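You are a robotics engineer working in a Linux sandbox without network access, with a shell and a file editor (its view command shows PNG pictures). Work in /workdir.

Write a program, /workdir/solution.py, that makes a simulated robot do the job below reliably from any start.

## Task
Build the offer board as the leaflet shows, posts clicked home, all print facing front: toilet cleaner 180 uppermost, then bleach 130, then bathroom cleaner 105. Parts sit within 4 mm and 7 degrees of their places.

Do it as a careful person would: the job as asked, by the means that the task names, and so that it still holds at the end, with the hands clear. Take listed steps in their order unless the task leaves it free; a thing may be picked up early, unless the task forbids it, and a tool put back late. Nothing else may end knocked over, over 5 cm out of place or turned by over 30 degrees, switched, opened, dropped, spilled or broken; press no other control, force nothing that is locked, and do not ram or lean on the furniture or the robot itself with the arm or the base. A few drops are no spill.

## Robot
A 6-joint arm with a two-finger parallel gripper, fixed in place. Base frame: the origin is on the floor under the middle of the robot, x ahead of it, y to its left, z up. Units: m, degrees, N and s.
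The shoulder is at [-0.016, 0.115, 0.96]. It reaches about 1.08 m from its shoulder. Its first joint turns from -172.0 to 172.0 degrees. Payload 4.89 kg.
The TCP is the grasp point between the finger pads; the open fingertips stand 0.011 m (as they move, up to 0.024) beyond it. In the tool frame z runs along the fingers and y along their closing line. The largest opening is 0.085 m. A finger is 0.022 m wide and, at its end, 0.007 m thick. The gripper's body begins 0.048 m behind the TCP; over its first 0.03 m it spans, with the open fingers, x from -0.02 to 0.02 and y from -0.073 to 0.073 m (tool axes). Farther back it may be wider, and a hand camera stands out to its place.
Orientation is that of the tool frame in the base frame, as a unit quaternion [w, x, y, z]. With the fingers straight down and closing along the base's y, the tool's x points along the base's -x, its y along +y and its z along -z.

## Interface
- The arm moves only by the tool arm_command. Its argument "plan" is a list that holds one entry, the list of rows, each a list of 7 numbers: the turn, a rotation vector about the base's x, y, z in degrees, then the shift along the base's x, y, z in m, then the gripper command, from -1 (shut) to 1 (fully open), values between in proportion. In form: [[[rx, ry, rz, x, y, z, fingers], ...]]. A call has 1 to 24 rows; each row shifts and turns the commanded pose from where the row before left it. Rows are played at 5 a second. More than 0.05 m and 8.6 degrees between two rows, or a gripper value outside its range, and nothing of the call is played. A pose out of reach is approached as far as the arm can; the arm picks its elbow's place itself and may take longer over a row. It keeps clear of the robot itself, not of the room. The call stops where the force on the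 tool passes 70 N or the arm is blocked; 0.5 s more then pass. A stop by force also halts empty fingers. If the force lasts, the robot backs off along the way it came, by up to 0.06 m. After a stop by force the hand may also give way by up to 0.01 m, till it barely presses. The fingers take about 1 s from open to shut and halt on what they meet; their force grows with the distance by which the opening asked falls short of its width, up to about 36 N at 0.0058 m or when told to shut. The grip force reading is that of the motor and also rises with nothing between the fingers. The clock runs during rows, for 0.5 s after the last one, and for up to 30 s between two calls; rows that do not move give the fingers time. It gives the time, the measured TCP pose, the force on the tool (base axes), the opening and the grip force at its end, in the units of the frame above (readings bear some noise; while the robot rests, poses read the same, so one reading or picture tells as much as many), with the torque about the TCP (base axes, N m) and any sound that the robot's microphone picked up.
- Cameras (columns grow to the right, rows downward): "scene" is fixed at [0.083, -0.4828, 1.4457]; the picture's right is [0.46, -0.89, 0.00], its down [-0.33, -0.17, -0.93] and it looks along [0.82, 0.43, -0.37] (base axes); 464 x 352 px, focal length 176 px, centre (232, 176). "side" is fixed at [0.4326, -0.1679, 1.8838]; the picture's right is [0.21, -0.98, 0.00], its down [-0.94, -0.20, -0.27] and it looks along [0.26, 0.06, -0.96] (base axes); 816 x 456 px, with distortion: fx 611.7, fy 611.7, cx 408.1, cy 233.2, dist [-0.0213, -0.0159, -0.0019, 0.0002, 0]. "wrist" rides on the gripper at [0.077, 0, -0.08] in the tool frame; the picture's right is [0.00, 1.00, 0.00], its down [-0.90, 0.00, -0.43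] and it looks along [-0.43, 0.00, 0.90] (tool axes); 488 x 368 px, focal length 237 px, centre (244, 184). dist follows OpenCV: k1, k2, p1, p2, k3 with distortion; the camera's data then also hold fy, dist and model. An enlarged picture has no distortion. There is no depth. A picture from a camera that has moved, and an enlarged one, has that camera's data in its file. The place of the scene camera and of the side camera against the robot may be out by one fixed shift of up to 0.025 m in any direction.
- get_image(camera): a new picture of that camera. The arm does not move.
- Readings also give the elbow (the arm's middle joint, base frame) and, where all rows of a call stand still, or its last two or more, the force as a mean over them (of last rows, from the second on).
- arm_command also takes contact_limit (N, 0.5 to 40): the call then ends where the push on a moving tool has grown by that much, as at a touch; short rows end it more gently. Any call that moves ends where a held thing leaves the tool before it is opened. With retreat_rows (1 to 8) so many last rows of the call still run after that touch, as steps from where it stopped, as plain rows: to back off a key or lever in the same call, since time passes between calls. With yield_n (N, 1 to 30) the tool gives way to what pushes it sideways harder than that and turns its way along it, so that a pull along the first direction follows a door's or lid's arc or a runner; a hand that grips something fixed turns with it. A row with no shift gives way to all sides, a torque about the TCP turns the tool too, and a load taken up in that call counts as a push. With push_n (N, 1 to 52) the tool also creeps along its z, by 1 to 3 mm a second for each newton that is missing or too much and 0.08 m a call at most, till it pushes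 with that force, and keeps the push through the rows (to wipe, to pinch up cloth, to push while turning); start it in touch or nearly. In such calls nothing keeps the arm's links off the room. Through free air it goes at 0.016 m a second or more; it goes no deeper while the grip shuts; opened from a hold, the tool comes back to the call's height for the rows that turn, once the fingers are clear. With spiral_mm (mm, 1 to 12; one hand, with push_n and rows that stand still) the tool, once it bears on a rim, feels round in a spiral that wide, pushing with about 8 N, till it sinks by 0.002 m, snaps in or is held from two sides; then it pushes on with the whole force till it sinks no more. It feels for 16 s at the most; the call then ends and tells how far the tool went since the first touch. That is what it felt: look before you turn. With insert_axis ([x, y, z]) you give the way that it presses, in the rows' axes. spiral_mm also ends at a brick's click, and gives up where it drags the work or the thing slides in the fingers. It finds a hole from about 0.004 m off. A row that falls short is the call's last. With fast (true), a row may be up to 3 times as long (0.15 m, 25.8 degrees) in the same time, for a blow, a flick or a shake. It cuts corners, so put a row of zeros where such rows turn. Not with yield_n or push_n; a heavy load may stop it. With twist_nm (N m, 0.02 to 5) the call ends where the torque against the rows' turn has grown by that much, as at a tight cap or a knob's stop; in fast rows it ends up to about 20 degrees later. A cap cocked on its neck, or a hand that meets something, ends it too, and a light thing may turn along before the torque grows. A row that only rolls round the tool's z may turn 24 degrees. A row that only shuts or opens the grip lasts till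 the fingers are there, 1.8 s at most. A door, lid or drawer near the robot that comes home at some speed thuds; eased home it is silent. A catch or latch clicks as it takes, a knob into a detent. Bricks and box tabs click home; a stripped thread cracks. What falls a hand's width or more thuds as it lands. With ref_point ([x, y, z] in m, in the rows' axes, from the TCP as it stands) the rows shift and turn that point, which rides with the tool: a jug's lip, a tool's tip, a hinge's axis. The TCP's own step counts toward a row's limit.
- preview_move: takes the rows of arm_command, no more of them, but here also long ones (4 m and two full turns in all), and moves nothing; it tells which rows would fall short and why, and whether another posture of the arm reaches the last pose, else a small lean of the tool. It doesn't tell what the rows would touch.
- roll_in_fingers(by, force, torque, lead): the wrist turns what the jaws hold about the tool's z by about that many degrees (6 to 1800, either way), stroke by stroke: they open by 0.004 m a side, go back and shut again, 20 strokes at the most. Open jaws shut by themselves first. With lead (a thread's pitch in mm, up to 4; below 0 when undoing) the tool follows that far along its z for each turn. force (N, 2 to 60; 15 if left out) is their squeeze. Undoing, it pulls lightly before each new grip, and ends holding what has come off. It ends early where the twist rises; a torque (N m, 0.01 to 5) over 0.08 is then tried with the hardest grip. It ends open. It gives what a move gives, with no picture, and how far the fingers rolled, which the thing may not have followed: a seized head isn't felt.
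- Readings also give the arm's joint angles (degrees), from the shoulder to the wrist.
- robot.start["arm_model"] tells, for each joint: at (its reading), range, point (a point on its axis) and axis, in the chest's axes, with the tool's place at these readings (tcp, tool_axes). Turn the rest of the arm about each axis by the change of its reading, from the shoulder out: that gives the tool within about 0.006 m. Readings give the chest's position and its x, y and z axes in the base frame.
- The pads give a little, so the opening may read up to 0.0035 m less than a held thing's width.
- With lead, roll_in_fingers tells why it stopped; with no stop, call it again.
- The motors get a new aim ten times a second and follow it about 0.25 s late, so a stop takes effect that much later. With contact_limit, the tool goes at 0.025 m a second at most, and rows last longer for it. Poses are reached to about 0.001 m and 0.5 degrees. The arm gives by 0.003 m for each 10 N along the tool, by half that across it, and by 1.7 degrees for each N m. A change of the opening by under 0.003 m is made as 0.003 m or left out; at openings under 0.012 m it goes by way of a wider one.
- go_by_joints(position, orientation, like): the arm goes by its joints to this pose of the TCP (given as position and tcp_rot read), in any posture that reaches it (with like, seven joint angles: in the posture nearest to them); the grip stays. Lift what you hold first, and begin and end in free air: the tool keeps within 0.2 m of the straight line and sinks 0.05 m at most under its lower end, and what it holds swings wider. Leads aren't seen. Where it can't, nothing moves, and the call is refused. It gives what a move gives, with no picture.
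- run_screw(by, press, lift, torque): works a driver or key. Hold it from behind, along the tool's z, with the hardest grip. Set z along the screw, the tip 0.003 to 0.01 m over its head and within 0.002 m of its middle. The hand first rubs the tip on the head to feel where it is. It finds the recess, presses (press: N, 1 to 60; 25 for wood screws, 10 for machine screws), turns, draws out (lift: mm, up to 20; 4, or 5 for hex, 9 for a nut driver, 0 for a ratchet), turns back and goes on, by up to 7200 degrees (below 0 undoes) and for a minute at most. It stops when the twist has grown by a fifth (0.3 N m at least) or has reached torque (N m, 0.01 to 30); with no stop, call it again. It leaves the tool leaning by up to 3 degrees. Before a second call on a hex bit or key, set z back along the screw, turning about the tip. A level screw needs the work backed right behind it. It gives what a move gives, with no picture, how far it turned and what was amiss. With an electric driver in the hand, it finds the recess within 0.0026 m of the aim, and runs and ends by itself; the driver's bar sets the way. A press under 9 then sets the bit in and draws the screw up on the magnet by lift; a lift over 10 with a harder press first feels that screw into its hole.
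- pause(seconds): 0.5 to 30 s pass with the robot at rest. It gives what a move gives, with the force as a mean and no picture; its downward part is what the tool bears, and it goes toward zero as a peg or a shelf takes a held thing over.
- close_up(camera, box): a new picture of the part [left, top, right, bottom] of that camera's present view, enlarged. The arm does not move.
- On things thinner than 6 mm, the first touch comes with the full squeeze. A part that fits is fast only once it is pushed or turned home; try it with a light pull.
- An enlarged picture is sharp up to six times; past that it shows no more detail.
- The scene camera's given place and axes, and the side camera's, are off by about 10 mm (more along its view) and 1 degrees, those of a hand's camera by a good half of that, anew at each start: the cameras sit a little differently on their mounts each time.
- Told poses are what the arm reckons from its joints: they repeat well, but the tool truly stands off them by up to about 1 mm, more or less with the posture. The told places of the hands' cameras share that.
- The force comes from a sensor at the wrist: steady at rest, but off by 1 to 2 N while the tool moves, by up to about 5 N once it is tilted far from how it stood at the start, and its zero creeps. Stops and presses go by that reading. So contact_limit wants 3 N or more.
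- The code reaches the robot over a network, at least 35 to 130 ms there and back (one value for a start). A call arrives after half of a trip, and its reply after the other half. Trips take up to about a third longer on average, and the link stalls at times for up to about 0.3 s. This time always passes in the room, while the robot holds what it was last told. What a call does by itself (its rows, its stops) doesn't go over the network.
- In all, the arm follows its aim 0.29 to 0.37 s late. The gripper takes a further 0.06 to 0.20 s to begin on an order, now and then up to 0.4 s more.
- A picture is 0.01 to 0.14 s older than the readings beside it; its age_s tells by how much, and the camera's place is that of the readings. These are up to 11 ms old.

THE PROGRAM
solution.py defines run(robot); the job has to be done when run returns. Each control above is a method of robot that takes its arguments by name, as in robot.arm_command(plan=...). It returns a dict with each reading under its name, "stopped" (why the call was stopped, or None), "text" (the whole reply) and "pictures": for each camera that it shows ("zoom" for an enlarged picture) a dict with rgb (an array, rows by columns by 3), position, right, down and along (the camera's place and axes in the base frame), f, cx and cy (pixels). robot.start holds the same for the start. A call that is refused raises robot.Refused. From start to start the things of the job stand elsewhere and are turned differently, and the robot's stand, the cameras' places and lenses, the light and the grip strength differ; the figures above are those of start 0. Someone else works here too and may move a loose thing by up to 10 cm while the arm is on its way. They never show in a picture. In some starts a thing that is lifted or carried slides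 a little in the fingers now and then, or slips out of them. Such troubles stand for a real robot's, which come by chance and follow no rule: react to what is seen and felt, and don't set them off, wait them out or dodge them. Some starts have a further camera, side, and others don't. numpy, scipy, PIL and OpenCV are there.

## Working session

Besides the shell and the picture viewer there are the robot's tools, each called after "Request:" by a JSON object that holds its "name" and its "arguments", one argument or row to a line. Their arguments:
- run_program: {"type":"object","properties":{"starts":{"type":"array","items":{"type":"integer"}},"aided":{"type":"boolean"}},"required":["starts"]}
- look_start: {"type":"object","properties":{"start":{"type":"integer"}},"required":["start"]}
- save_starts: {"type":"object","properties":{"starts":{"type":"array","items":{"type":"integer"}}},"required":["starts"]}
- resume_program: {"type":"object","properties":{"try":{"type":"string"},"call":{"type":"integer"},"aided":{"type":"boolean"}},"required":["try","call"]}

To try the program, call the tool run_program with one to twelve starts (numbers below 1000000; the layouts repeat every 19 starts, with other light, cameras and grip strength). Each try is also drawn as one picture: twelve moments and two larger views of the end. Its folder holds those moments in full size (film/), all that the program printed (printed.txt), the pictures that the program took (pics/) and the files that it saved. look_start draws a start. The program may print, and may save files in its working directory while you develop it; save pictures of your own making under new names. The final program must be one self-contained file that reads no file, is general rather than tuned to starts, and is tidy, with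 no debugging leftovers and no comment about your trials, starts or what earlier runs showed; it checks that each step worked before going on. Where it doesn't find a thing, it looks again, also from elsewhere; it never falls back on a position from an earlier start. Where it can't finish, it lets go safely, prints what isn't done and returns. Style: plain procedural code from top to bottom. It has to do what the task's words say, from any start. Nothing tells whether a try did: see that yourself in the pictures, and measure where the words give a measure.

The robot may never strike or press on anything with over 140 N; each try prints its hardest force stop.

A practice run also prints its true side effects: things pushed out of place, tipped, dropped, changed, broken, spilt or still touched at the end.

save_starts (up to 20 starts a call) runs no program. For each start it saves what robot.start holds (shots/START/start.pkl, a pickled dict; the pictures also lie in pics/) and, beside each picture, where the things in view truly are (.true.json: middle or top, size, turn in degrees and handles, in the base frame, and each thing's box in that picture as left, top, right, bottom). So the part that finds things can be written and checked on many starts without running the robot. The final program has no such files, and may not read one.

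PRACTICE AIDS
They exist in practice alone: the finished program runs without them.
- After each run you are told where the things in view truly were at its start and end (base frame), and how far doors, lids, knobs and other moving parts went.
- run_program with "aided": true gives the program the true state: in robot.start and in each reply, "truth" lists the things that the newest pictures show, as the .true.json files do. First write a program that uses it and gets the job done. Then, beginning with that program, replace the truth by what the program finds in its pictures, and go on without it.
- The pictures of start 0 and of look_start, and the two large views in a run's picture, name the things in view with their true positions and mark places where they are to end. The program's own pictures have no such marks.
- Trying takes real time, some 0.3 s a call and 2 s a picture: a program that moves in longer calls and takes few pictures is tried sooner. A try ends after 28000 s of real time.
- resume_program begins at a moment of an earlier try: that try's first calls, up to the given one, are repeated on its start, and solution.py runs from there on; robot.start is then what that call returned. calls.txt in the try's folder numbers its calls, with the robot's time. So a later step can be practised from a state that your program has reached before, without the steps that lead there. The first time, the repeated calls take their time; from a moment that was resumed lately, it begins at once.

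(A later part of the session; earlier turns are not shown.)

```bash
cd /workdir && cat src/30_arm* src/35_route*
```

```text
# ---------------------------------------------------------------- the arm and the hand

SHOULDER = np.array([0.06, 0.0, 0.96])
UPPER_ARM, FOREARM, WRIST_SIDE, WRIST_LINK, WRIST_TO_TCP = 0.425, 0.392, 0.134, 0.1, 0.242
JOINT_LOW = np.radians([-100, -45, 10, -20, 25, -170])
JOINT_HIGH = np.radians([100, 100, 155, 262, 155, 170])
FULL_OPENING = 0.085
UP = np.array([0.0, 0.0, 1.0])
DOWNWARD = turn(y=180)


def joints_for(tool):
    """The joint angles (rad, elbow up) that give this tool pose, or None if it is out of reach."""
    wrist = tool[:3, 3] - WRIST_TO_TCP * tool[:3, 2] - SHOULDER
    radius = np.hypot(wrist[0], wrist[1])
    if radius < 0.2:
        return None
    pan = np.arctan2(wrist[1], wrist[0]) - np.arcsin(WRIST_SIDE / radius)
    ahead, left = np.array([np.cos(pan), np.sin(pan), 0]), np.array([-np.sin(pan), np.cos(pan), 0])
    forward, sideways, upward = tool[:3, 2] @ ahead, tool[:3, 2] @ left, tool[2, 2]
    slope = np.arctan2(-forward, -upward)
    link = np.cos(slope) * ahead - np.sin(slope) * UP
    out, high = (wrist - WRIST_LINK * link) @ ahead, (wrist - WRIST_LINK * link)[2]
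    bend = (out ** 2 + high ** 2 - UPPER_ARM ** 2 - FOREARM ** 2) / (2 * UPPER_ARM * FOREARM)
    if abs(bend) > 1:
        return None
    elbow = np.arccos(bend)
    lift = np.arctan2(out, high) - np.arctan2(FOREARM * np.sin(elbow), UPPER_ARM + FOREARM * bend)
    roll = np.arctan2(tool[:3, 1] @ link, -tool[:3, 0] @ link)
    joints = np.array([pan, lift, elbow, lift + elbow - slope, np.arccos(sideways), roll])
    return joints if np.all(joints > JOINT_LOW) and np.all(joints < JOINT_HIGH) else None


def arm_frames(joints):
    """Frames at the elbow, at the forearm's end and at the wrist's middle, and the tool's pose."""
    pan, lift, elbow, wrist, swing, roll = np.degrees(joints)
    at_elbow = shift(*SHOULDER) @ turn(z=pan) @ turn(y=lift) @ shift(z=UPPER_ARM) @ turn(y=elbow)
    at_end = at_elbow @ shift(z=FOREARM) @ turn(y=-wrist)
    at_wrist = at_end @ shift(WRIST_LINK, WRIST_SIDE) @ turn(x=90 - swing)
    return at_elbow, at_end, at_wrist, at_wrist @ shift(z=-WRIST_TO_TCP) @ DOWNWARD @ turn(z=roll)


def fingertip(opening):
    """How far the fingertips stand beyond the TCP."""
    return np.sqrt(0.057 ** 2 - (opening / 2 - 0.0057) ** 2) - 0.033


def hand_boxes(opening):
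    """Fingers, linkage, body and camera of the hand in the tool frame; the two pads come first."""
    half, tip = opening / 2, fingertip(opening)
    links = [(0.011, 0.007, 0.038, 0.0), (0.008, 0.0132, 0.04, 0.007), (0.017, 0.017, 0.056, 0.036),
             (0.012, 0.032, 0.056, 0.040)]
    fingers = [box(-x, x, side * half, side * (half + y), tip - back, tip - front)
               for x, y, back, front in links for side in (-1, 1)]
    wide = 0.052 + half * 0.52
    return joined(*fingers, box(-0.02, 0.02, -wide, wide, -0.06, tip - 0.056),
                  box(-0.02, 0.02, -0.069, 0.069, -0.108, -0.052),
                  box(-0.04, 0.04, -0.021, 0.021, -0.2, -0.088), box(-0.021, 0.021, -0.04, 0.04, -0.2, -0.088),
                  box(-0.032, 0.032, -0.032, 0.032, -0.2, -0.088), box(-0.048, 0, -0.01, 0.01, -0.19, -0.17),
                  box(-0.064, -0.03, -0.02, 0.02, -0.135, -0.078),
                  box(0.062, 0.103, -0.019, 0.019, -0.128, -0.081), box(0.03, 0.07, -0.01, 0.01, -0.142, -0.11))


STAND = box(-0.2, 0.19, -0.15, 0.15, 0, 1.0)
FOREARM_BOX = box(-0.04, 0.04, -0.033, 0.047, 0.0, FOREARM)
WRIST_BOXES = box(-0.042, 0.042, -0.055, 0.18, -0.042, 0.042), box(-0.11, 0.042, -0.042, 0.042, -0.06, 0.06)


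def robot_boxes(tool, hand):
    """The boxes of the hand and of the outer arm at a tool pose, or None if it is out of reach."""
    joints = joints_for(tool)
    if joints is None:
        return None
    at_elbow, at_end, at_wrist, _ = arm_frames(joints)
    hand, forearm = placed(tool, hand), placed(at_elbow, FOREARM_BOX)
    wrist = joined(placed(at_end, WRIST_BOXES[0]), placed(at_wrist, WRIST_BOXES[1]))
    if joints[3] > np.pi and min(gap(hand, forearm), gap(joined(forearm, wrist), STAND)) < 0.008:
        return None
    return joined(hand, forearm, wrist)


def clearance(tools, hand, obstacles):
    """The least gap between the robot and the obstacles over these tool poses; -1 if out of reach."""
    sets = [robot_boxes(tool, hand) for tool in tools]
    return -1.0 if any(s is None for s in sets) else gap(joined(*sets), obstacles)


# ---------------------------------------------------------------- moving

def note(reply):
    """Keeps the readings of a reply."""
    w, x, y, z = reply["tcp_rot"]
    job.tool = shift(*reply["position"])
    job.tool[:3, :3] = Rotation.from_quat([x, y, z, w]).as_matrix()
    job.force = np.array(reply.get("mean force", reply["force"]))
    job.opening = reply["grip_width"]
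    job.clicked |= any(word in reply["text"].partition("heard:")[2] for word in ("snap", "click"))
    if job.held and job.opening < 0.4 * job.move.grip.width:
        part, job.held, job.aim = job.held, None, job.tool
        lose(part, job.tool @ job.in_hand)
        raise Setback("it slipped out of the fingers")


def play(tools, rest=0, **options):
    """Moves the commanded pose through these tool poses, a row each. False if it was stopped."""
    fingers = float(np.clip(2 * job.asked_opening / FULL_OPENING - 1, -1, 1))
    tools = [job.aim, *tools]
    tools += [tools[-1]] * rest
    for first in range(0, len(tools) - 1, 24):
        batch = tools[first:first + 25]
        rows = [[*turn_between(a, b).tolist(), *(b[:3, 3] - a[:3, 3]).tolist(), fingers]
                for a, b in zip(batch, batch[1:])]
        reply = job.robot.arm_command(plan=[rows], **options)
        note(reply)
        if reply["stopped"] or "out of reach" in reply["text"]:
            job.aim = job.tool
            if "on the row's line" in reply["text"]:
                way = [pose for a, b in zip(batch, batch[1:]) for pose in line(a, b, 0.0002)]
                job.aim = min(way, key=lambda pose: distance(pose, job.tool))
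            return False
        job.aim = batch[-1]
    return True


def line(a, b, step=0.02):
    """Tool poses on the straight way from a (left out) to b."""
    count = int(np.ceil(max(distance(a, b) / step, angle(a, b) / min(7.0, step * 500), 1) - 1e-6))
    rotation, poses = turn_between(a, b), []
    for share in np.arange(1, count + 1) / count:
        pose = turn(*rotation * share) @ a
        pose[:3, 3] = a[:3, 3] + share * (b[:3, 3] - a[:3, 3])
        poses.append(pose)
    return poses


def swing(a, b):
    """Tool poses from a (left out) to b with the joints turning evenly, starting and ending gently."""
    start, end = joints_for(a), joints_for(b)
    if start is None or end is None:
        return None
    count = int(max(distance(a, b) / 0.03, angle(a, b) / 5.5)) + 2
    while True:
        shares = np.linspace(0, 1, count + 1)[1:]
        shares -= 0.6 * np.sin(2 * np.pi * shares) / (2 * np.pi)
        poses = [arm_frames(start + share * (end - start))[3] for share in shares]
        if all(distance(p, q) < 0.048 and angle(p, q) < 8.4 for p, q in zip([a] + poses, poses)):
            return poses
        count += 1 + count // 8


def set_fingers(opening):
    job.asked_opening = opening
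    play([], rest=3)


def lifted(tool, height):
    """The tool pose raised, and drawn back toward the robot if reach demands it."""
    inward = np.r_[SHOULDER[:2] - tool[:2, 3], 0]
    for back in np.arange(0, 0.2, 0.02):
        pose = shift(*(inward / np.linalg.norm(inward) * back + height * UP)) @ tool
        if joints_for(pose) is not None:
            return pose
    return tool


def in_lane(tool, lane):
    """The tool pose drawn forward to a lane that runs along the front of the board."""
    behind = apply(inverse(job.tray), tool[:3, 3])[0] - lane
    return shift(*-max(behind, 0) * job.tray[:3, 0]) @ tool


def room_along(stops, hand, things, step):
    """The least gap to the things on straight ways between these tool poses."""
    return clearance([pose for a, b in zip(stops, stops[1:]) for pose in line(a, b, step)], hand, things)


def route(start, goal, hand, things):
    """Tool poses on the lowest way clear of the things: up, across and down. None if there is none."""
    tight = [np.clip(clearance([end], hand, things) - 0.001, 0.002, 0.012) for end in (start, goal)]
    for (roomy, least), level in product(((0.029, 0.018), (0.012, 0.01)), np.arange(0.0, 0.42, 0.02)):
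        top = min(start[2, 3], goal[2, 3]) + level
        first, last = [lifted(end, max(top - end[2, 3], 0)) for end in (start, goal)]
        if (clearance([first, last], hand, things) < least
                or room_along([start, first], hand, things, 0.005) < tight[0]
                or room_along([last, goal], hand, things, 0.005) < tight[1]):
            continue
        for lane in (1.0, -0.11, -0.15) if job.held else (1.0,):
            stops = [first, in_lane(first, lane), in_lane(last, lane), last]
            legs = [[b] if np.allclose(a, b) else swing(a, b) for a, b in zip(stops, stops[1:])]
            if None in legs:
                continue
            across = sum(legs, [])
            midway = [pose for pose in across if min(distance(pose, first), distance(pose, last)) > 0.06]
            if clearance(midway, hand, things) >= roomy and room_along(across, hand, things, 0.015) >= least - 0.002:
                return line(start, first, 0.025) + across + line(last, goal, 0.025)
    return None


def carried_boxes():
    """The hand and what it holds, the latter also as low as it may slide."""
    hand = joined(hand_boxes(job.opening), hand_boxes(job.asked_opening)[:9])
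    if job.held is None:
        return hand
    sunk = shift(*job.tool[2, :3] * -0.012) @ job.in_hand
    return joined(hand, placed(job.in_hand, job.held.shape.boxes), placed(sunk, job.held.shape.boxes))


def travel(goal):
    """Takes the hand through free air to the goal, feeling its way where it passes near things."""
    hand, things = carried_boxes(), obstacles()
    path = route(job.aim, goal, hand, things)
    if path is None:
        raise Setback("there is no free way for the arm")
    near = [clearance([pose], hand, things) < 0.016 for pose in [job.aim] + path]
    steps = [(near[k] or near[k + 1], pose) for k, pose in enumerate(path)]
    for guarded, group in groupby(steps, key=lambda step: step[0]):
        if not play([pose for _, pose in group], rest=1, **({"contact_limit": 10} if guarded else {})):
            raise Setback("the arm was stopped on its way")
    if distance(job.aim, job.tool) > 0.0025 or angle(job.aim, job.tool) > 1:
        job.aim = job.tool
        feel_to(goal, 10)


def feel_to(goal, limit):
    """A straight move that must meet nothing before its end."""
    if not play(line(job.aim, goal, 0.005), rest=1, contact_limit=limit) and distance(job.tool, goal) > 0.003:
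        raise Setback("the hand met something")


def drawn_back(tool, by):
    """The tool pose clear of a part that was let go: straight up if the fingers point down."""
    steep = tool[2, 2] < -0.8 and abs(tool[2, 1]) < 0.3
    return shift(z=by) @ tool if steep else tool @ shift(z=-by)


def get_clear(least):
    """Lifts what is held, or draws the empty hand back, at least so far and on into free air."""
    hand, things = carried_boxes(), obstacles()
    ends = [shift(z=by) @ job.aim if job.held else drawn_back(job.aim, by) for by in np.arange(least, 0.27, 0.01)]
    feel_to(next((end for end in ends if clearance([end], hand, things) > 0.005), ends[0]), 25)


def viewpoint(target, yaw, slope, span, offset=12):
    """The tool pose whose camera sees the target from this far, along this heading and slope."""
    eye = apply(shift(*target) @ turn(z=yaw) @ turn(y=-slope), span * UP)
    axes = turn(z=yaw) @ turn(y=offset - slope) @ DOWNWARD
    return shift(*(eye - apply(axes, job.mount[:3, 3]))) @ axes
```

```bash
cd /workdir && cat src/40_fit* src/45_cal* src/55_survey*
```

```text
# ---------------------------------------------------------------- pictures and fitting shapes to them

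def camera_pose(picture):
    pose = shift(*picture["position"])
    pose[:3, :3] = Rotation.from_matrix(np.c_[picture["right"], picture["down"], picture["along"]]).as_matrix()
    return pose


def as_view(picture):
    """A wrist picture with the tool pose and the finger opening at which it was taken."""
    rgb = np.asarray(picture["rgb"])
    tool = camera_pose(picture) @ inverse(job.told_mount)
    tool[:3, 3] = job.tool[:3, 3]
    return SimpleNamespace(rgb=rgb, image=np.sqrt(rgb.astype(np.float32) * 255), f=picture["f"], tool=tool,
                           centre=np.array([picture["cx"] - 0.5, picture["cy"] - 0.5]), opening=job.opening)


def project(view, points, mount=None):
    """Pixels and depths of points."""
    local = apply(inverse(view.tool @ (job.mount if mount is None else mount)), points)
    return view.centre + view.f * local[..., :2] / np.maximum(local[..., 2:], 0.01), local[..., 2]


def eye_of(view):
    return (view.tool @ job.mount)[:3, 3]


def on_level(view, pixels, z):
    """Where the rays of these pixels meet a level plane."""
    flat = (np.asarray(pixels) - view.centre) / view.f
    rays = np.concatenate([flat, np.ones_like(flat[..., :1])], -1) @ (view.tool @ job.mount)[:3, :3].T
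    return eye_of(view) + rays * (z - eye_of(view)[2]) / np.minimum(rays[..., 2:], -0.01)


def in_picture(view, pixels, border=0):
    return np.all((pixels >= border) & (pixels <= np.array(view.rgb.shape[1::-1]) - 1 - border), -1)


def snap(points=None, margin=0.01):
    """A wrist picture, enlarged to the part of it that holds the points."""
    height, width = job.lens.rgb.shape[:2]
    size = np.array([width, height], float)
    low, span = np.zeros(2), size
    if points is not None:
        job.lens.tool = job.tool
        pixels, depths = project(job.lens, np.reshape(points, (-1, 3)))
        pad = job.lens.f * margin / np.maximum(depths, 0.05)[:, None]
        first, last = np.clip((pixels - pad).min(0), 0, size), np.clip((pixels + pad).max(0), 0, size)
        span = size * np.clip(((last - first) / size).max(), 1 / 6, 1)
        low = np.clip((first + last - span) / 2, 0, size - span)
    reply = job.robot.close_up(camera="wrist", box=[*low.tolist(), *(low + span).tolist()])
    return as_view(reply["pictures"]["zoom"])


def edge_points(model, pose, view, blockers):
    """Points (in the part's axes) on the edges that show, their picture normals and their weights."""
    depth = max(project(view, apply(pose, model.middle))[1], 0.08)
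    ways = model.edges[:, 1] - model.edges[:, 0]
    counts = np.clip(np.linalg.norm(ways, axis=1) * view.f / depth / 7, 3, 150).astype(int)
    edge = np.repeat(np.arange(len(counts)), counts)
    shares = np.concatenate([(np.arange(n) + 1) / (n + 1) for n in counts])
    points = model.edges[edge, 0] + shares[:, None] * ways[edge]
    world = apply(pose, points)
    pixels, depths = project(view, world)
    along = project(view, apply(pose, points + 1e-3 * ways[edge]))[0] - pixels
    length = np.linalg.norm(along, axis=1)
    keep = np.nonzero(in_picture(view, pixels, 5) & (depths > 0.03) & (length > 0.005))[0]
    solids = joined(placed(pose, model.boxes), blockers, placed(view.tool, hand_boxes(view.opening)[:-2]))
    keep = keep[~hidden(eye_of(view), world[keep], solids)]
    keep = keep[::1 + len(keep) // 450]
    normals = along[keep, ::-1] * (-1, 1) / length[keep, None]
    per_edge = np.bincount(edge[keep], minlength=len(counts))[edge[keep]]
    return points[keep], normals, per_edge ** -0.5


def colour_steps(view, pixels, normals, reach):
    """The offsets (px) and strengths (0 to 1) of the clearest colour steps along each normal."""
    offsets = np.arange(-reach - 3, reach + 4, dtype=np.float32)
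    tangents = normals[:, ::-1] * (1, -1)
    profile = 0
    for side in (-2, -1, 0, 1, 2):
        grid = ((pixels + side * tangents)[:, None] + offsets[:, None] * normals[:, None]).astype(np.float32)
        profile = profile + cv2.remap(view.image, grid, None, cv2.INTER_LINEAR, borderMode=cv2.BORDER_REPLICATE) / 5
    slope = np.linalg.norm(gaussian_filter1d(profile, 0.9, axis=1, order=1), axis=2)
    noise = max(np.percentile(slope, 25), 0.25)
    before, here, after = slope[:, 2:-4], slope[:, 3:-3], slope[:, 4:-2]
    peaks = np.where((here > before) & (here >= after), np.maximum(here - 2.5 * noise, 0), 0)
    places = offsets[3:-3] + 0.5 * (before - after) / np.minimum(before - 2 * here + after, -1e-6)
    best = np.argsort(-peaks, axis=1)[:, :7]
    peaks = np.take_along_axis(peaks, best, 1)
    return np.take_along_axis(places, best, 1), peaks / (peaks + 2.5 * noise + 0.5)


def fit_shape(model, pose, views, doubt, blockers=joined(), pivot=None):
    """Moves a shape till its edges lie on the colour steps of the views.

    doubt holds the expected errors of the pose: three shifts (mm) and three turns (degrees) about
    the pivot frame, by default level at the part's middle. The result has the pose, the share of
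    the shown edges that found a step (support) and the matches for each view.
    """
    pivot = shift(*apply(pose, model.middle)) if pivot is None else pivot
    sigma = np.r_[np.array(doubt[:3]) / 1000, np.radians(doubt[3:])]
    held_at = inverse(pivot) @ pose
    random, state = np.random.default_rng(0), np.zeros(6)
    result = SimpleNamespace(pose=pose, support=0.0, weight=0.0, evidence=0.0, matches=[])
    for breadth, tries in ((1.0, 400), (0.3, 60), (0.05, 1)):
        pose = nudged(pivot, state * sigma) @ held_at
        rows, sampled = [], []
        for view in views:
            points, normals, weights = edge_points(model, pose, view, blockers)
            if len(points) < 3:
                continue
            pixels, depths = project(view, apply(pose, points))
            moved = [apply(nudged(pivot, (state + 0.01 * e) * sigma) @ held_at, points) for e in np.eye(6)]
            slopes = ((project(view, np.array(moved))[0] - pixels) * normals).sum(2).T / 0.01
            spread = np.linalg.norm(slopes, axis=1) * breadth
            reach = int(np.clip(2.5 * np.percentile(spread, 90) + 4, 6, 60))
            blur = np.maximum(0.8, (0.00015 if len(views) > 1 else 0.00005) * view.f / depths)
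            rows.append((slopes, weights, blur, spread, *colour_steps(view, pixels, normals, reach)))
            sampled.append((view, points, pixels, normals))
        if not rows:
            return result
        slopes, weights, blur, spread, places, strengths = map(np.concatenate, zip(*rows))
        steps = random.normal(size=(tries, 6)) * breadth * np.linspace(0, 1.3, tries)[:, None]
        for k, loose in enumerate((0.3, 0.2, 0.12, 0.07, 0.04, 0.02, 0.01, 0, 0, 0)):
            width = blur + loose * spread
            misses = places - (steps @ slopes.T)[:, :, None]
            fits = strengths * np.exp(-0.5 * (misses / width[:, None]) ** 2)
            nearest = fits.argmax(2)[:, :, None]
            fits, misses = np.take_along_axis(fits, nearest, 2)[..., 0], np.take_along_axis(misses, nearest, 2)[..., 0]
            scores = fits @ weights - 0.5 * ((state + steps) ** 2).sum(1)
            order = np.argsort(-scores)[:max(1, len(steps) * 2 // 3) if k > 1 else None]
            steps, fits, misses = steps[order], fits[order], misses[order]
            pull = (fits * weights / width ** 2)[:, :, None] * slopes
            normal = pull.transpose(0, 2, 1) @ slopes + np.eye(6)
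            steps = steps + np.linalg.solve(normal, ((pull * misses[:, :, None]).sum(1) - state - steps)[..., None])[..., 0]
        state = state + steps[0]
    result.pose = nudged(pivot, state * sigma) @ held_at
    result.support, result.weight = float(fits[0] @ weights / weights.sum()), float(weights.sum())
    result.evidence = (result.support - 0.3) * result.weight
    found = misses[0] + slopes @ steps[0]
    for view, points, pixels, normals in sampled:
        count = len(points)
        good = fits[0, :count] > 0.3
        result.matches.append((view, points[good], (pixels + found[:count, None] * normals)[good], normals[good]))
        found, fits = found[count:], fits[:, count:]
    return result


def best_fit(model, seeds, views, doubt, blockers=joined()):
    """The best of the fits from several first guesses, fitted once more."""
    best = max((fit_shape(model, seed, views, doubt, blockers) for seed in seeds), key=lambda fit: fit.evidence)
    return fit_shape(model, best.pose, views, np.minimum(doubt, 2), blockers)


def calibrate(base, views):
    """Finds the base's pose and the camera's true seat on the hand from views on all sides."""
    told, start, state = job.told_mount, levelled(base), np.zeros(12)
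    sigma = np.array([0.05] * 3 + [0.0001, 0.0001, 0.1] + [0.006] * 3 + [0.012] * 3)
    for doubt in ((8, 8, 8, 1, 1, 2), (2, 2, 2, 0.3, 0.3, 0.5), (0.7, 0.7, 0.7, 0.2, 0.2, 0.2)):
        fits = [fit_shape(SHAPES["base"], base, [view], doubt) for view in views]
        matches = [match for fit in fits for match in fit.matches]

        def misses(state):
            pose, mount = nudged(start, state[:6]), nudged(told, state[6:])
            return np.concatenate([state / sigma] + [
                ((project(view, apply(pose, points), mount)[0] - pixels) * normals).sum(1)
                for view, points, pixels, normals in matches])

        state = least_squares(misses, state, loss="soft_l1", x_scale=sigma).x
        base, job.mount = nudged(start, state[:6]), nudged(told, state[6:])
    return base, float(np.median([fit.support for fit in fits]))


# ---------------------------------------------------------------- surveying the table

# Views of the tray: the x and y of the point looked at, the heading, the slope and the distance.
SWEEP = [(-0.06, 0.29, 0, 10, 0.46), (-0.08, 0.29, 0, 36, 0.42), (-0.08, 0, 0, 36, 0.42), (-0.06, 0, 0, 10, 0.46),
         (-0.06, -0.29, 0, 10, 0.46), (-0.08, -0.27, 0, 36, 0.42)]
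CROSS_SWEEP = [(-0.04, -0.4, -70, 25, 0.42), (0, -0.15, -80, 20, 0.45), (0.04, 0.1, -80, 20, 0.45),
               (0.04, -0.1, 80, 20, 0.45), (0, 0.15, 80, 20, 0.45), (-0.04, 0.4, 70, 25, 0.42),
               (-0.1, 0.42, 0, 20, 0.4), (-0.12, 0, 0, 20, 0.4), (-0.1, -0.42, 0, 20, 0.4)]
AROUND_BASE = [(0, 85, 15, 0.37), (0.111, 85, 12, 0.22), (-0.111, 0, 20, 0.22), (-0.111, -85, 12, 0.22),
               (0.111, -85, 12, 0.22), (0, -85, 15, 0.37)]
TRAY_SHAPE = shape(joined(TRAY, SHAPES["base"].boxes), box_edges(TRAY[:2]), SHAPES["base"].edges)


def fit_tray(view):
    """The best fit of the tray to the largest patch of wood in a view, or None."""
    red, blue, _ = colour_logs(view)
    warm = (red - blue > np.median(red - blue) + 0.3).astype(np.uint8)
    warm = cv2.morphologyEx(cv2.morphologyEx(warm, cv2.MORPH_CLOSE, np.ones((5, 5))), cv2.MORPH_OPEN, np.ones((9, 9)))
    count, labels, stats, _ = cv2.connectedComponentsWithStats(warm)
    if count < 2:
        return None
    wood = labels == 1 + stats[1:, cv2.CC_STAT_AREA].argmax()
    job.cast = np.array([np.median(red[wood]), np.median(blue[wood])]) - WOOD
    seeds = []
    for level in np.arange(0.62, 0.92, 0.03):
        patch = on_level(view, np.argwhere(wood)[:, ::-1], level)[:, :2]
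        (x, y), _, heading = cv2.minAreaRect(patch.astype(np.float32))
        seeds.append(shift(x, y, level) @ turn(z=(heading + 45) % 90 - 45) @ shift(0.04, 0, -TRAY_TOP))
    first = best_fit(TRAY_SHAPE, seeds, [view], (20, 25, 20, 0.5, 0.5, 3))
    return best_fit(TRAY_SHAPE, [first.pose @ shift(y=y) for y in np.arange(-7, 8) * 0.03], [view], (10, 20, 10, 0.5, 0.5, 1))


def levelled(pose):
    return shift(*pose[:3, 3]) @ turn(z=np.degrees(np.arctan2(-pose[0, 1], pose[1, 1])))


def find_tray():
    """Looks for the tray from high above: ahead first, then to the sides and farther out."""
    for pan, out in ((0, 0.42), (30, 0.42), (-30, 0.42), (0, 0.55)):
        travel(turn(z=pan) @ shift(out, 0, 1.25) @ turn(y=-15) @ DOWNWARD)
        fit = fit_tray(snap())
        if fit and fit.support > 0.42:
            trace("tray", fit.pose, fit.support)
            job.tray = levelled(fit.pose)
            return
    raise Setback("the tray is not in sight")


def go_to_view(target, yaw, slope, span):
    """Takes the camera to a view of the target, a steeper or farther one if need be. False if there is none."""
    job.asked_opening = FULL_OPENING
    hand, things = carried_boxes(), obstacles()
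    for far, tilt, offset in product((span, span + 0.1), (slope, 0.6 * slope), (min(slope, 20), 8, -6)):
        tool = viewpoint(target, yaw, tilt, far, offset)
        if clearance([tool], hand, things) > 0.025 and route(job.aim, tool, hand, things):
            travel(tool)
            return True
    return False


def sweep(stations, of_base=None):
    """Wide views of the tray and its surroundings. Enlarged ones of the base are added to of_base."""
    wide = []
    for x, y, yaw, slope, span in stations:
        if go_to_view(apply(job.tray, (x, y, 0)), yaw, slope, span):
            wide.append(snap(corners(placed(job.tray, box(-0.27, 0.16, y - 0.2, y + 0.2, -0.03, 0.02)))))
            if y < 0 and slope > 30:
                wide.append(snap(corners(placed(job.tray, TRAY[1:2])), 0.04))
            if of_base is not None:
                of_base.append(snap(points_of(job.base, job.tray), 0.02))
    return wide


def measure_base(views):
    """Looks at the base from all round, which also tells how the camera sits on the hand."""
    job.base.pose = best_fit(job.base.shape, [job.tray], views, (6, 6, 6, 0.5, 0.5, 1)).pose
    for y, yaw, slope, span in AROUND_BASE:
        target = apply(job.base.pose, (0, y, 0))
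        if go_to_view(target, yaw, slope, span):
            views.append(snap(target, 0.06) if y else snap(points_of(job.base, job.base.pose), 0.015))
    job.base.pose, support = calibrate(job.base.pose, views)
    trace("base", job.base.pose, inverse(job.told_mount) @ job.mount, support, len(views))
    if support < 0.45:
        raise Setback("the base does not show clearly")
    job.base.home = True


def survey():
    """Finds the tray, the base and the parts. Till then, the room that they may take up is avoided."""
    job.tray, job.unexplored = shift(0.8, 0, 0.77), box(-0.5, 0.5, -0.7, 0.7, -0.1, 0.2)
    find_tray()
    job.unexplored = joined(box(-0.26, 0.15, -0.55, 0.55, 0, 0.06), box(0.03, 0.09, -0.35, -0.2, 0, 0.21))
    of_base = []
    wide = sweep(SWEEP, of_base)
    job.tray = levelled(best_fit(TRAY_SHAPE, [job.tray], wide, (10, 10, 10, 0.5, 0.5, 1)).pose)
    measure_base(of_base)
    job.tray = levelled(fit_shape(TRAY_SHAPE, shift(z=job.base.pose[2, 3] - job.tray[2, 3]) @ job.tray, wide,
                                  (5, 5, 0.3, 0.1, 0.1, 0.5)).pose)
    look_over(wide, job.tray[:3, 3], 1.0)
    for part in job.parts:
        if part.parent and part.pose is None:
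            locate(part)
    job.unexplored = joined()


# ---------------------------------------------------------------- keeping track of the parts

def expected_poses(part):
    known = [] if part.pose is None else [part.pose]
    fitted = [goal_of(part)] if part.parent and part.parent.home and part is job.wanted else []
    return known + free_holders(part) + fitted


def in_plain_sight(part, view):
    points = apply(part.pose, inner_points(part.shape))
    screens = joined(solids(part), placed(view.tool, hand_boxes(view.opening)[:-2]))
    return np.mean(in_picture(view, project(view, points)[0], 10) & ~hidden(eye_of(view), points, screens)) > 0.6


def look_over(views, near, reach):
    """Checks on the loose parts that the views show and looks for the missing ones."""
    kinds = ["post", "star", "tile", "panel", "header", "cap"]
    for part in sorted((p for p in job.parts if not p.home), key=lambda p: (p is not job.wanted, kinds.index(p.kind))):
        if part.pose is not None and sum(in_plain_sight(part, view) for view in views) < 2:
            continue
        pose = find(part, views, near, reach, expected_poses(part), 0.38)
        if pose is not None:
            in_holder = any(distance(pose, seat) < 0.003 and angle(pose, seat) < 8 for seat in free_holders(part))
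            part.pose, part.sure = pose, in_holder and (not part.digit or print_field(part, pose, views) is not None)
        elif part.pose is not None:
            lose(part, part.pose)
        trace("seen", part)


def examine(spot, radius, heading=0.0):
    """Views of a spot from three sides that the board does not block, the first along the heading."""
    views, board = [], part_boxes(job.base, *[part for part in job.parts if not part.home])
    span = max(0.22, 1.9 * radius)
    for yaw, slope in ((0, 33), (70, 30), (-70, 30), (35, 33), (-35, 33), (110, 25), (-110, 25), (0, 5)):
        yaw = (heading + yaw + 180) % 360 - 180
        eye = (viewpoint(spot, yaw, slope, span) @ job.mount)[:3, 3]
        if len(views) < 3 and not hidden(eye, spot[None], board)[0] and go_to_view(spot, yaw, slope, span):
            views.append(snap(corners(placed(shift(*spot), box(-radius, radius, -radius, radius, 0, 0))), 0.01))
    return views


def inspect(part):
    """Measures a part from close by; it counts as lost if it does not show there."""
    middle, front = middle_of(part, part.pose), part.pose[:3, 0]
    heading = np.degrees(np.arctan2(front[1], front[0])) if part.kind in PRINT_FIELDS and abs(front[2]) < 0.7 else 0.0
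    views = examine(middle, part.shape.size / 2 + 0.01, heading)
    pose = find(part, views, middle, 0.02 + part.shape.size / 4, [part.pose], 1.0) if views else None
    keep("inspect", part, views)
    if pose is None:
        lose(part, part.pose)
    else:
        part.pose, part.sure = pose, True
    trace("inspected", part)


def locate(part):
    """Finds where a part is: where it was last seen, else round that spot, else all over the table."""
    if part.pose is not None:
        inspect(part)
    for stations in (None, SWEEP, CROSS_SWEEP):
        if part.sure or stations is None and part.last_seen is None:
            continue
        if stations is None:
            near, reach = np.r_[part.last_seen[:2], level_at(part.last_seen) + 0.01], 0.2
            views = examine(near, 0.17)
        else:
            near, reach, views = job.tray[:3, 3], 1.0, sweep(stations)
        keep("search", part, views)
        look_over(views, near, reach)
        for _ in range(3):
            if part.pose is not None and not part.sure:
                inspect(part)
                if not part.sure:
                    job.refuted.append(part.last_seen)
                    part.pose = find(part, views, near, reach, [], 1.0)
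    job.refuted = []
    if not part.sure:
        raise Setback("it is nowhere to be seen")
```

```bash
cd /workdir && cat src/50_find*
```

```text
# ---------------------------------------------------------------- colours and print

WOOD = np.array([0.17, -0.27])
# The least edge support and colour contrast that prove a part whose colour is not a strong one.
PROOF = {"dark": (0.42, 0.3), "white": (0.35, 0.3), "grey": (0.48, -0.3)}


def colour_logs(view):
    """Pictures of the log ratios of red and of blue to green, and of the log brightness."""
    logs = np.log(cv2.GaussianBlur(view.rgb.astype(np.float32), (0, 0), 0.8) + 4)
    return logs[..., 0] - logs[..., 1], logs[..., 2] - logs[..., 1], logs.mean(2)


def likeness(view, colour):
    """How well each pixel suits a colour, from 0 to 1, judged against the wood of the tray."""
    red, blue, light = colour_logs(view)
    red, blue = red - job.cast[0], blue - job.cast[1]
    wood = np.hypot(red - WOOD[0], blue - WOOD[1]) < 0.12
    light -= np.median(light[wood]) if wood.mean() > 0.05 else np.median(light)
    plain = (np.hypot(red, blue) < 0.27) & (blue > -0.2)
    scarlet = (red > 0.55) & (blue > -0.8 * red)
    suits = {"red": scarlet, "orange": (red > 0.3) & (blue < -0.36) & ~scarlet,
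             "yellow": (blue < -0.45) & (np.abs(red + 0.07) < 0.23), "teal": (red < -0.3) & (np.abs(blue - 0.04) < 0.18),
             "blue": (blue > 0.25) & (red < 0), "dark": plain * np.clip(0.2 - 1.3 * light, 0, 1),
             "white": plain * (red > -0.06) * np.clip(1.2 + 1.5 * light, 0, 1) + scarlet,
             "grey": np.maximum(plain * (red > -0.06) * np.clip(1.5 + 2 * light, 0, 1), 0.4 * wood)}[colour]
    lettered = colour not in ("dark", "grey")
    return cv2.morphologyEx(suits.astype(np.float32), cv2.MORPH_CLOSE, np.ones((5, 5) if lettered else (3, 3)))


def sample(picture, pixels, outside=0.0):
    if not pixels.size:
        return np.zeros(pixels.shape[:-1])
    grid = np.reshape(pixels, (-1, pixels.shape[-2], 2)).astype(np.float32)
    return cv2.remap(picture, grid, None, cv2.INTER_LINEAR, borderValue=outside).reshape(pixels.shape[:-1])


def print_field(part, pose, views):
    """The redness of the part's front, 2 px a mm, from the view that shows it best; None if none does."""
    half, low, high = PRINT_FIELDS[part.kind]
    y, z = np.meshgrid(np.arange(half, -half, -0.0005), np.arange(high, low, -0.0005))
    points = apply(pose, np.stack([np.full_like(y, -0.0024), y, z], -1))
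    probes, best, field = points[::8, ::8].reshape(-1, 3), 0.0, None
    for view in views:
        way = eye_of(view) - probes.mean(0)
        facing = -way @ pose[:3, 0] / np.linalg.norm(way)
        screens = joined(solids(part), placed(view.tool, hand_boxes(view.opening)[:-2]))
        shown = in_picture(view, project(view, probes)[0]) & ~hidden(eye_of(view), probes, screens)
        detail = facing * view.f / np.linalg.norm(way)
        if facing > 0.25 and shown.mean() > 0.8 and detail > best:
            best, field = detail, sample(colour_logs(view)[0], project(view, points)[0])
    return field


def digit_match(field, digit):
    """How well the front of a tile shows this digit, the right way up."""
    pattern = cv2.GaussianBlur(cv2.resize(DIGITS[digit], None, fx=4, fy=4), (0, 0), 1.5)
    return float(cv2.matchTemplate(field, pattern, cv2.TM_CCOEFF_NORMED).max())


def print_score(part, pose, views):
    """How well the print that shows, or a blank back, bears out this pose: above 0 if it does."""
    front, back = print_field(part, pose, views), print_field(part, pose @ turn(z=180), views)
    score = 0.0 if back is None else np.clip(0.2 - 4 * back.std(), -0.5, 0.1)
    if front is not None:
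        score += np.clip(8 * front.std() - 0.4, -0.5, 0.3) + (digit_match(front, part.digit) - 0.5 if part.digit else 0)
    return score


# ---------------------------------------------------------------- finding a part in pictures

def silhouette(view, boxes):
    mask = np.zeros(view.rgb.shape[:2], np.uint8)
    for pixels in project(view, corners(boxes))[0]:
        cv2.fillConvexPoly(mask, cv2.convexHull(np.round(np.clip(pixels, -9000, 9000)).astype(np.int32)), 1)
    return cv2.dilate(mask, np.ones((3, 3))) > 0


def unexplained(part, view):
    """The likeness to the part's colour; middling where the hand or another part may hide it."""
    alike = [placed(other.pose, other.shape.boxes) for other in known_parts(part)
             if other.colour == part.colour or {other.colour, part.colour} == {"white", "red"}]
    ink = np.maximum(likeness(view, part.colour), 0.3 * silhouette(view, part_boxes(part, *ancestors(part))))
    ink[silhouette(view, joined(placed(view.tool, hand_boxes(view.opening)[:9]), *alike))] = 0.3
    return ink.astype(np.float32)


def edge_maps(view, scale):
    """Eight small pictures of how near a sharp edge runs, one for each direction."""
    image = cv2.resize(view.image, None, fx=scale, fy=scale, interpolation=cv2.INTER_AREA)
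    sharp = cv2.GaussianBlur(image, (0, 0), 0.7) - cv2.GaussianBlur(image, (0, 0), 2.5)
    down, right = np.gradient(sharp, axis=(0, 1))
    steps = np.array([np.linalg.norm(np.cos(a) * down - np.sin(a) * right, axis=2) for a in np.arange(8) * np.pi / 8])
    strength = np.maximum(steps.max(0) - 2 * np.median(steps), 0)
    maps = strength / (strength + 2.5) * (steps / (steps.max(0) + 1e-6)) ** 8
    return np.array([cv2.GaussianBlur(cv2.dilate(m.astype(np.float32), np.ones((2, 2))), (0, 0), 1) for m in maps])


def inner_points(model, count=40):
    random = np.random.default_rng(0)
    boxes = model.boxes[np.arange(count) % len(model.boxes)]
    spread = np.sin(random.uniform(-1.3, 1.3, (count, 3))) * boxes[:, :, 4]
    return boxes[:, :, 3] + np.einsum("nij,nj->ni", boxes[:, :, :3], spread)


def judge_for(part, views, inks, spot):
    """A quick function that rates many poses of the part near a spot by colour and edges."""
    model, random = part.shape, np.random.default_rng(0)
    ways = model.edges[:, 1] - model.edges[:, 0]
    lengths = np.linalg.norm(ways, axis=1)
    edge = random.choice(len(ways), 90, p=lengths ** 0.7 / (lengths ** 0.7).sum())
    points = model.edges[edge, 0] + random.uniform(0.1, 0.9, (90, 1)) * ways[edge]
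    points = np.c_[np.r_[points, points + 0.01 * ways[edge], inner_points(model)], np.ones(220)].T.astype(np.float32)
    sides = Rotation.random(200, random_state=0).apply(UP)
    shows = ~np.array([hidden(model.middle + 0.4 * side, points[:3, :90].T, model.boxes) for side in sides])
    scales = [min(1.0, np.linalg.norm(eye_of(view) - spot) / view.f / (0.0007 + model.size / 200)) for view in views]
    maps = [edge_maps(view, scale) for view, scale in zip(views, scales)]

    def judge(poses):
        total = 0.0
        for view, ink, scale, edges in zip(views, inks, scales, maps):
            local = (inverse(view.tool @ job.mount) @ poses)[:, :3].astype(np.float32) @ points
            u, v = (view.f * local[:, k] / np.maximum(local[:, 2], 0.01) + view.centre[k] for k in (0, 1))
            heading = np.arctan2(v[:, 90:180] - v[:, :90], u[:, 90:180] - u[:, :90])
            column, row = ((w[:, :90] + 0.5) * scale for w in (u, v))
            seen = (column > 0) & (column < edges.shape[2]) & (row > 0) & (row < edges.shape[1])
            toward = np.einsum("nij,ni->nj", poses[:, :3, :3], eye_of(view) - poses[:, :3] @ np.r_[model.middle, 1])
            found = edges[np.round(heading * 8 / np.pi).astype(int) % 8, (row * seen).astype(int),
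                          (column * seen).astype(int)]
            total += ((found - 0.2) * seen * shows[(toward @ sides.T).argmax(1)]).mean(1) * 2
            total += sample(ink, np.stack([u[:, 180:], v[:, 180:]], -1), 0.3).mean(1) - 0.3
        return total / len(views)

    return judge


def likely_spots(part, views, inks, near, reach):
    """Points over the table, within reach of near, where the part's colour shows in the views."""
    x, y = np.meshgrid(np.arange(-0.28, 0.17, 0.003), np.arange(-0.6, 0.6, 0.003), indexing="ij")
    points = apply(job.tray, np.stack([x, y, 0 * x], -1))
    points[..., 2] = level_at(points) + (0.004 if part.kind in ("tile", "star") else 0.012)
    pixels = [project(view, points)[0] for view in views]
    shown = sum(in_picture(view, p) for view, p in zip(views, pixels))
    share = sum(sample(ink * (ink > 0.35), p) for ink, p in zip(inks, pixels)) / np.maximum(shown, 1.5)
    width = 2.5 + part.shape.size * 10
    share = cv2.GaussianBlur(share, (0, 0), width) - 0.7 * cv2.GaussianBlur(share, (0, 0), 3 * width)
    share[np.linalg.norm(points[..., :2] - near[:2], axis=2) > reach] = 0
    spots = []
    while share.max() > 0.08 and len(spots) < 5:
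        spots.append(points[np.unravel_index(share.argmax(), share.shape)].copy())
        share[np.linalg.norm(points[..., :2] - spots[-1][:2], axis=2) < min(0.6 * part.shape.size, 0.06)] = 0
    return spots


def with_middles(model, rotations, middles):
    poses = np.tile(np.eye(4), (len(middles), 1, 1))
    poses[:, :3, :3], poses[:, :3, 3] = rotations, middles - rotations @ model.middle
    return poses


def laid_down(model, poses):
    """The poses raised or lowered till the shape touches the floor."""
    points = np.r_[corners(model.boxes).reshape(-1, 3), inner_points(model, 20)] @ poses[:, :3, :3].transpose(0, 2, 1)
    points += poses[:, None, :3, 3]
    poses = poses.copy()
    poses[:, 2, 3] += (level_at(points) - points[..., 2]).max(1)
    return poses


def resting(part, pose):
    """The pose set exactly flat on the floor, if it is nearly so."""
    axes = np.r_[pose[:3, :3].T, -pose[:3, :3].T]
    tilt = np.cross(axes[axes[:, 2].argmax()], UP)
    level = with_middles(part.shape, (turn(*np.degrees(tilt)) @ pose)[None, :3, :3], middle_of(part, pose)[None])
    flat = laid_down(part.shape, level)[0]
    return flat if np.abs(points_of(part, flat) - points_of(part, pose))[:, 2].max() < 0.002 else pose


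def scattered(model, rest, spot, flat, random, count=1200):
    """Random poses of a shape that lies on one side near a spot, flat or tilted."""
    tilts = random.normal(size=(count, 3)) * (0 if flat else (min(14, 0.7 / model.size), 14, 0))
    yaws = Rotation.from_rotvec(random.uniform(0, 2 * np.pi, (count, 1)) * UP)
    rotations = (yaws * Rotation.from_rotvec(tilts, degrees=True)).as_matrix() @ rest[:3, :3]
    off_middle = np.einsum("nij,nj->ni", rotations, random.normal(size=(count, 3)) * model.boxes[0, :, 4] * 0.3)
    return laid_down(model, with_middles(model, rotations, spot + off_middle + random.normal(size=(count, 3)) * 0.004))


def climb(model, poses, judge, flat, random):
    """Improves the best of the poses by random steps; flat ones only slide and spin on the floor."""
    stride = 0.003 + model.size / 50
    swivel = np.minimum(stride / np.maximum(model.boxes[0, [1, 2, 0], 4], model.boxes[0, [2, 0, 1], 4]), 0.25)
    poses = poses[np.argsort(-judge(poses))[:14]]
    for breadth in np.geomspace(1, 0.15, 7 if flat else 11):
        steps = random.normal(size=(len(poses) * 24, 6)) * (random.random((len(poses) * 24, 6)) < 0.6) * breadth
        steps[::24] = 0
        parents = np.repeat(poses, 24, 0)
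        turns = steps[:, 5:] * swivel.min() * parents[:, 2, :3] if flat else steps[:, 3:] * swivel
        tried = with_middles(model, parents[:, :3, :3] @ Rotation.from_rotvec(turns).as_matrix(),
                             parents[:, :3] @ np.r_[model.middle, 1] + stride * steps[:, :3])
        tried = laid_down(model, tried) if flat else tried
        ratings = judge(tried).reshape(len(poses), 24)
        order = np.argsort(-ratings.max(1))[:max(4, len(poses) * 5 // 6)]
        poses = tried[order * 24 + ratings.argmax(1)[order]]
    return list(zip(ratings.max(1)[order], poses))


def colour_contrast(part, pose, views, inks):
    """How much better the part's colour suits the pixels inside its outline than those round it."""
    points, inside, around = apply(pose, inner_points(part.shape, 120)), [], []
    for view, ink in zip(views, inks):
        pixels = project(view, points)[0]
        screens = joined(solids(part), placed(view.tool, hand_boxes(view.opening)[:-2]))
        shown = in_picture(view, pixels) & ~hidden(eye_of(view), points, screens)
        if shown.sum() > 10:
            covered = silhouette(view, placed(pose, part.shape.boxes))
            width = 1 + 2 * int(np.clip(0.005 * view.f / distance(view.tool @ job.mount, pose), 3, 12))
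            rim = (cv2.dilate(covered.astype(np.uint8), np.ones((width, width))) > 0) & ~covered
            inside += list(sample(ink, pixels[shown]))
            around += [ink[rim].mean() if rim.any() else 0.0] * shown.sum()
    return float(np.mean(inside) - np.mean(around)) if inside else 0.0


def rated_fit(part, pose, views, inks, doubt, pivot=None):
    """A fit of the part, with a score for its edges and its colour, and whether both bear it out."""
    fit = fit_shape(part.shape, pose, views, doubt, solids(part), pivot)
    fit.contrast = colour_contrast(part, fit.pose, views, inks)
    fit.score = fit.weight * (fit.support - 0.2) * (1.0 if part.colour == "grey" else max(fit.contrast, 0.01))
    fit.score *= 1.2 if resting(part, fit.pose) is not fit.pose else 1.0
    support, contrast = PROOF.get(part.colour, (0.27, 0.45))
    guides = [post for post in job.parts if post.kind == "post" and post.home and part.kind != "post"]
    apart = gap(placed(fit.pose, part.shape.boxes), part_boxes(part, *ancestors(part), *guides)) > -0.006
    refuted = any(np.linalg.norm(middle_of(part, fit.pose) - point) < 0.015 for point in job.refuted)
    fit.good = fit.support > support and fit.contrast > contrast and apart and not refuted
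    return fit


def guesses(part, views, inks, near, reach):
    """A few different poses that the part may have within reach of a point, flat ones and tilted ones."""
    model, random, rated = part.shape, job.random, {True: [], False: []}
    for spot in likely_spots(part, views, inks, near, reach):
        shown = [k for k, view in enumerate(views) if in_picture(view, project(view, spot)[0], 4)]
        if len(shown) > 1:
            judge = judge_for(part, [views[k] for k in shown], [inks[k] for k in shown], spot)
            for rest, flat in product(RESTS[part.kind], rated):
                rated[flat] += climb(model, scattered(model, rest, spot, flat, random), judge, flat, random)
    poses = []
    for flat, limit in ((True, 4), (False, 8)):
        for _, pose in sorted(rated[flat], key=lambda found: -found[0]):
            apart = [np.linalg.norm(points_of(part, pose)[:, None] - points_of(part, other), axis=2) for other in poses]
            if len(poses) < limit and all(lengths.min(1).max() > 0.004 for lengths in apart):
                poses.append(pose)
    return poses


def free_holders(part):
    """The seats in the tray's holders for this kind of part that no other part takes up."""
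    seats = [job.tray @ seat for seat in HOLDERS[part.kind]]
    return [seat for seat in seats if gap(placed(seat, part.shape.boxes), part_boxes(part)) > 0.001]


def right_way_round(part, fit, views, inks):
    """Of the poses with the same outline, the one that the print or the finer edges bear out."""
    centre = shift(*part.shape.middle)
    poses = [fit.pose] + [fit.pose @ centre @ flip @ inverse(centre) for flip in LOOKALIKES[part.kind]]
    if part.kind in PRINT_FIELDS:
        fit.pose = max(poses, key=lambda pose: print_score(part, pose, views))
        return fit
    fits = [rated_fit(part, pose, views, inks, (1, 1, 1, 1, 1, 1)) for pose in poses]
    return max(fits, key=lambda fit: fit.score * (1 + 0.1 * fit.pose[2, 2]))


def shows_other_digit(part, pose, views):
    field = print_field(part, pose, views) if part.digit else None
    return field is not None and max(digit_match(field, d) for d in DIGITS) > max(digit_match(field, part.digit), 0.55)


def find(part, views, near, reach, expected, trust):
    """The part's pose within reach of a point, or None. An expected pose with trusty support will do."""
    inks = [unexplained(part, view) for view in views]
    fits = []
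    for pose in expected:
        if not shows_other_digit(part, pose, views):
            fits.append(rated_fit(part, pose, views, inks, (2, 2, 1, 1, 2, 2)))
            if fits[-1].good and fits[-1].support > trust:
                break
    else:
        fits += [rated_fit(part, pose, views, inks, (2, 2, 2, 4, 4, 4)) for pose in guesses(part, views, inks, near, reach)]
    trace("find", part.name, [f"{f.support:.2f}/{f.contrast:.2f}/{f.score:.0f}" for f in fits])
    for fit in sorted((fit for fit in fits if fit.good), key=lambda fit: -fit.score):
        pose = right_way_round(part, fit, views, inks).pose
        if not shows_other_digit(part, pose, views):
            return resting(part, pose)
    return None
```

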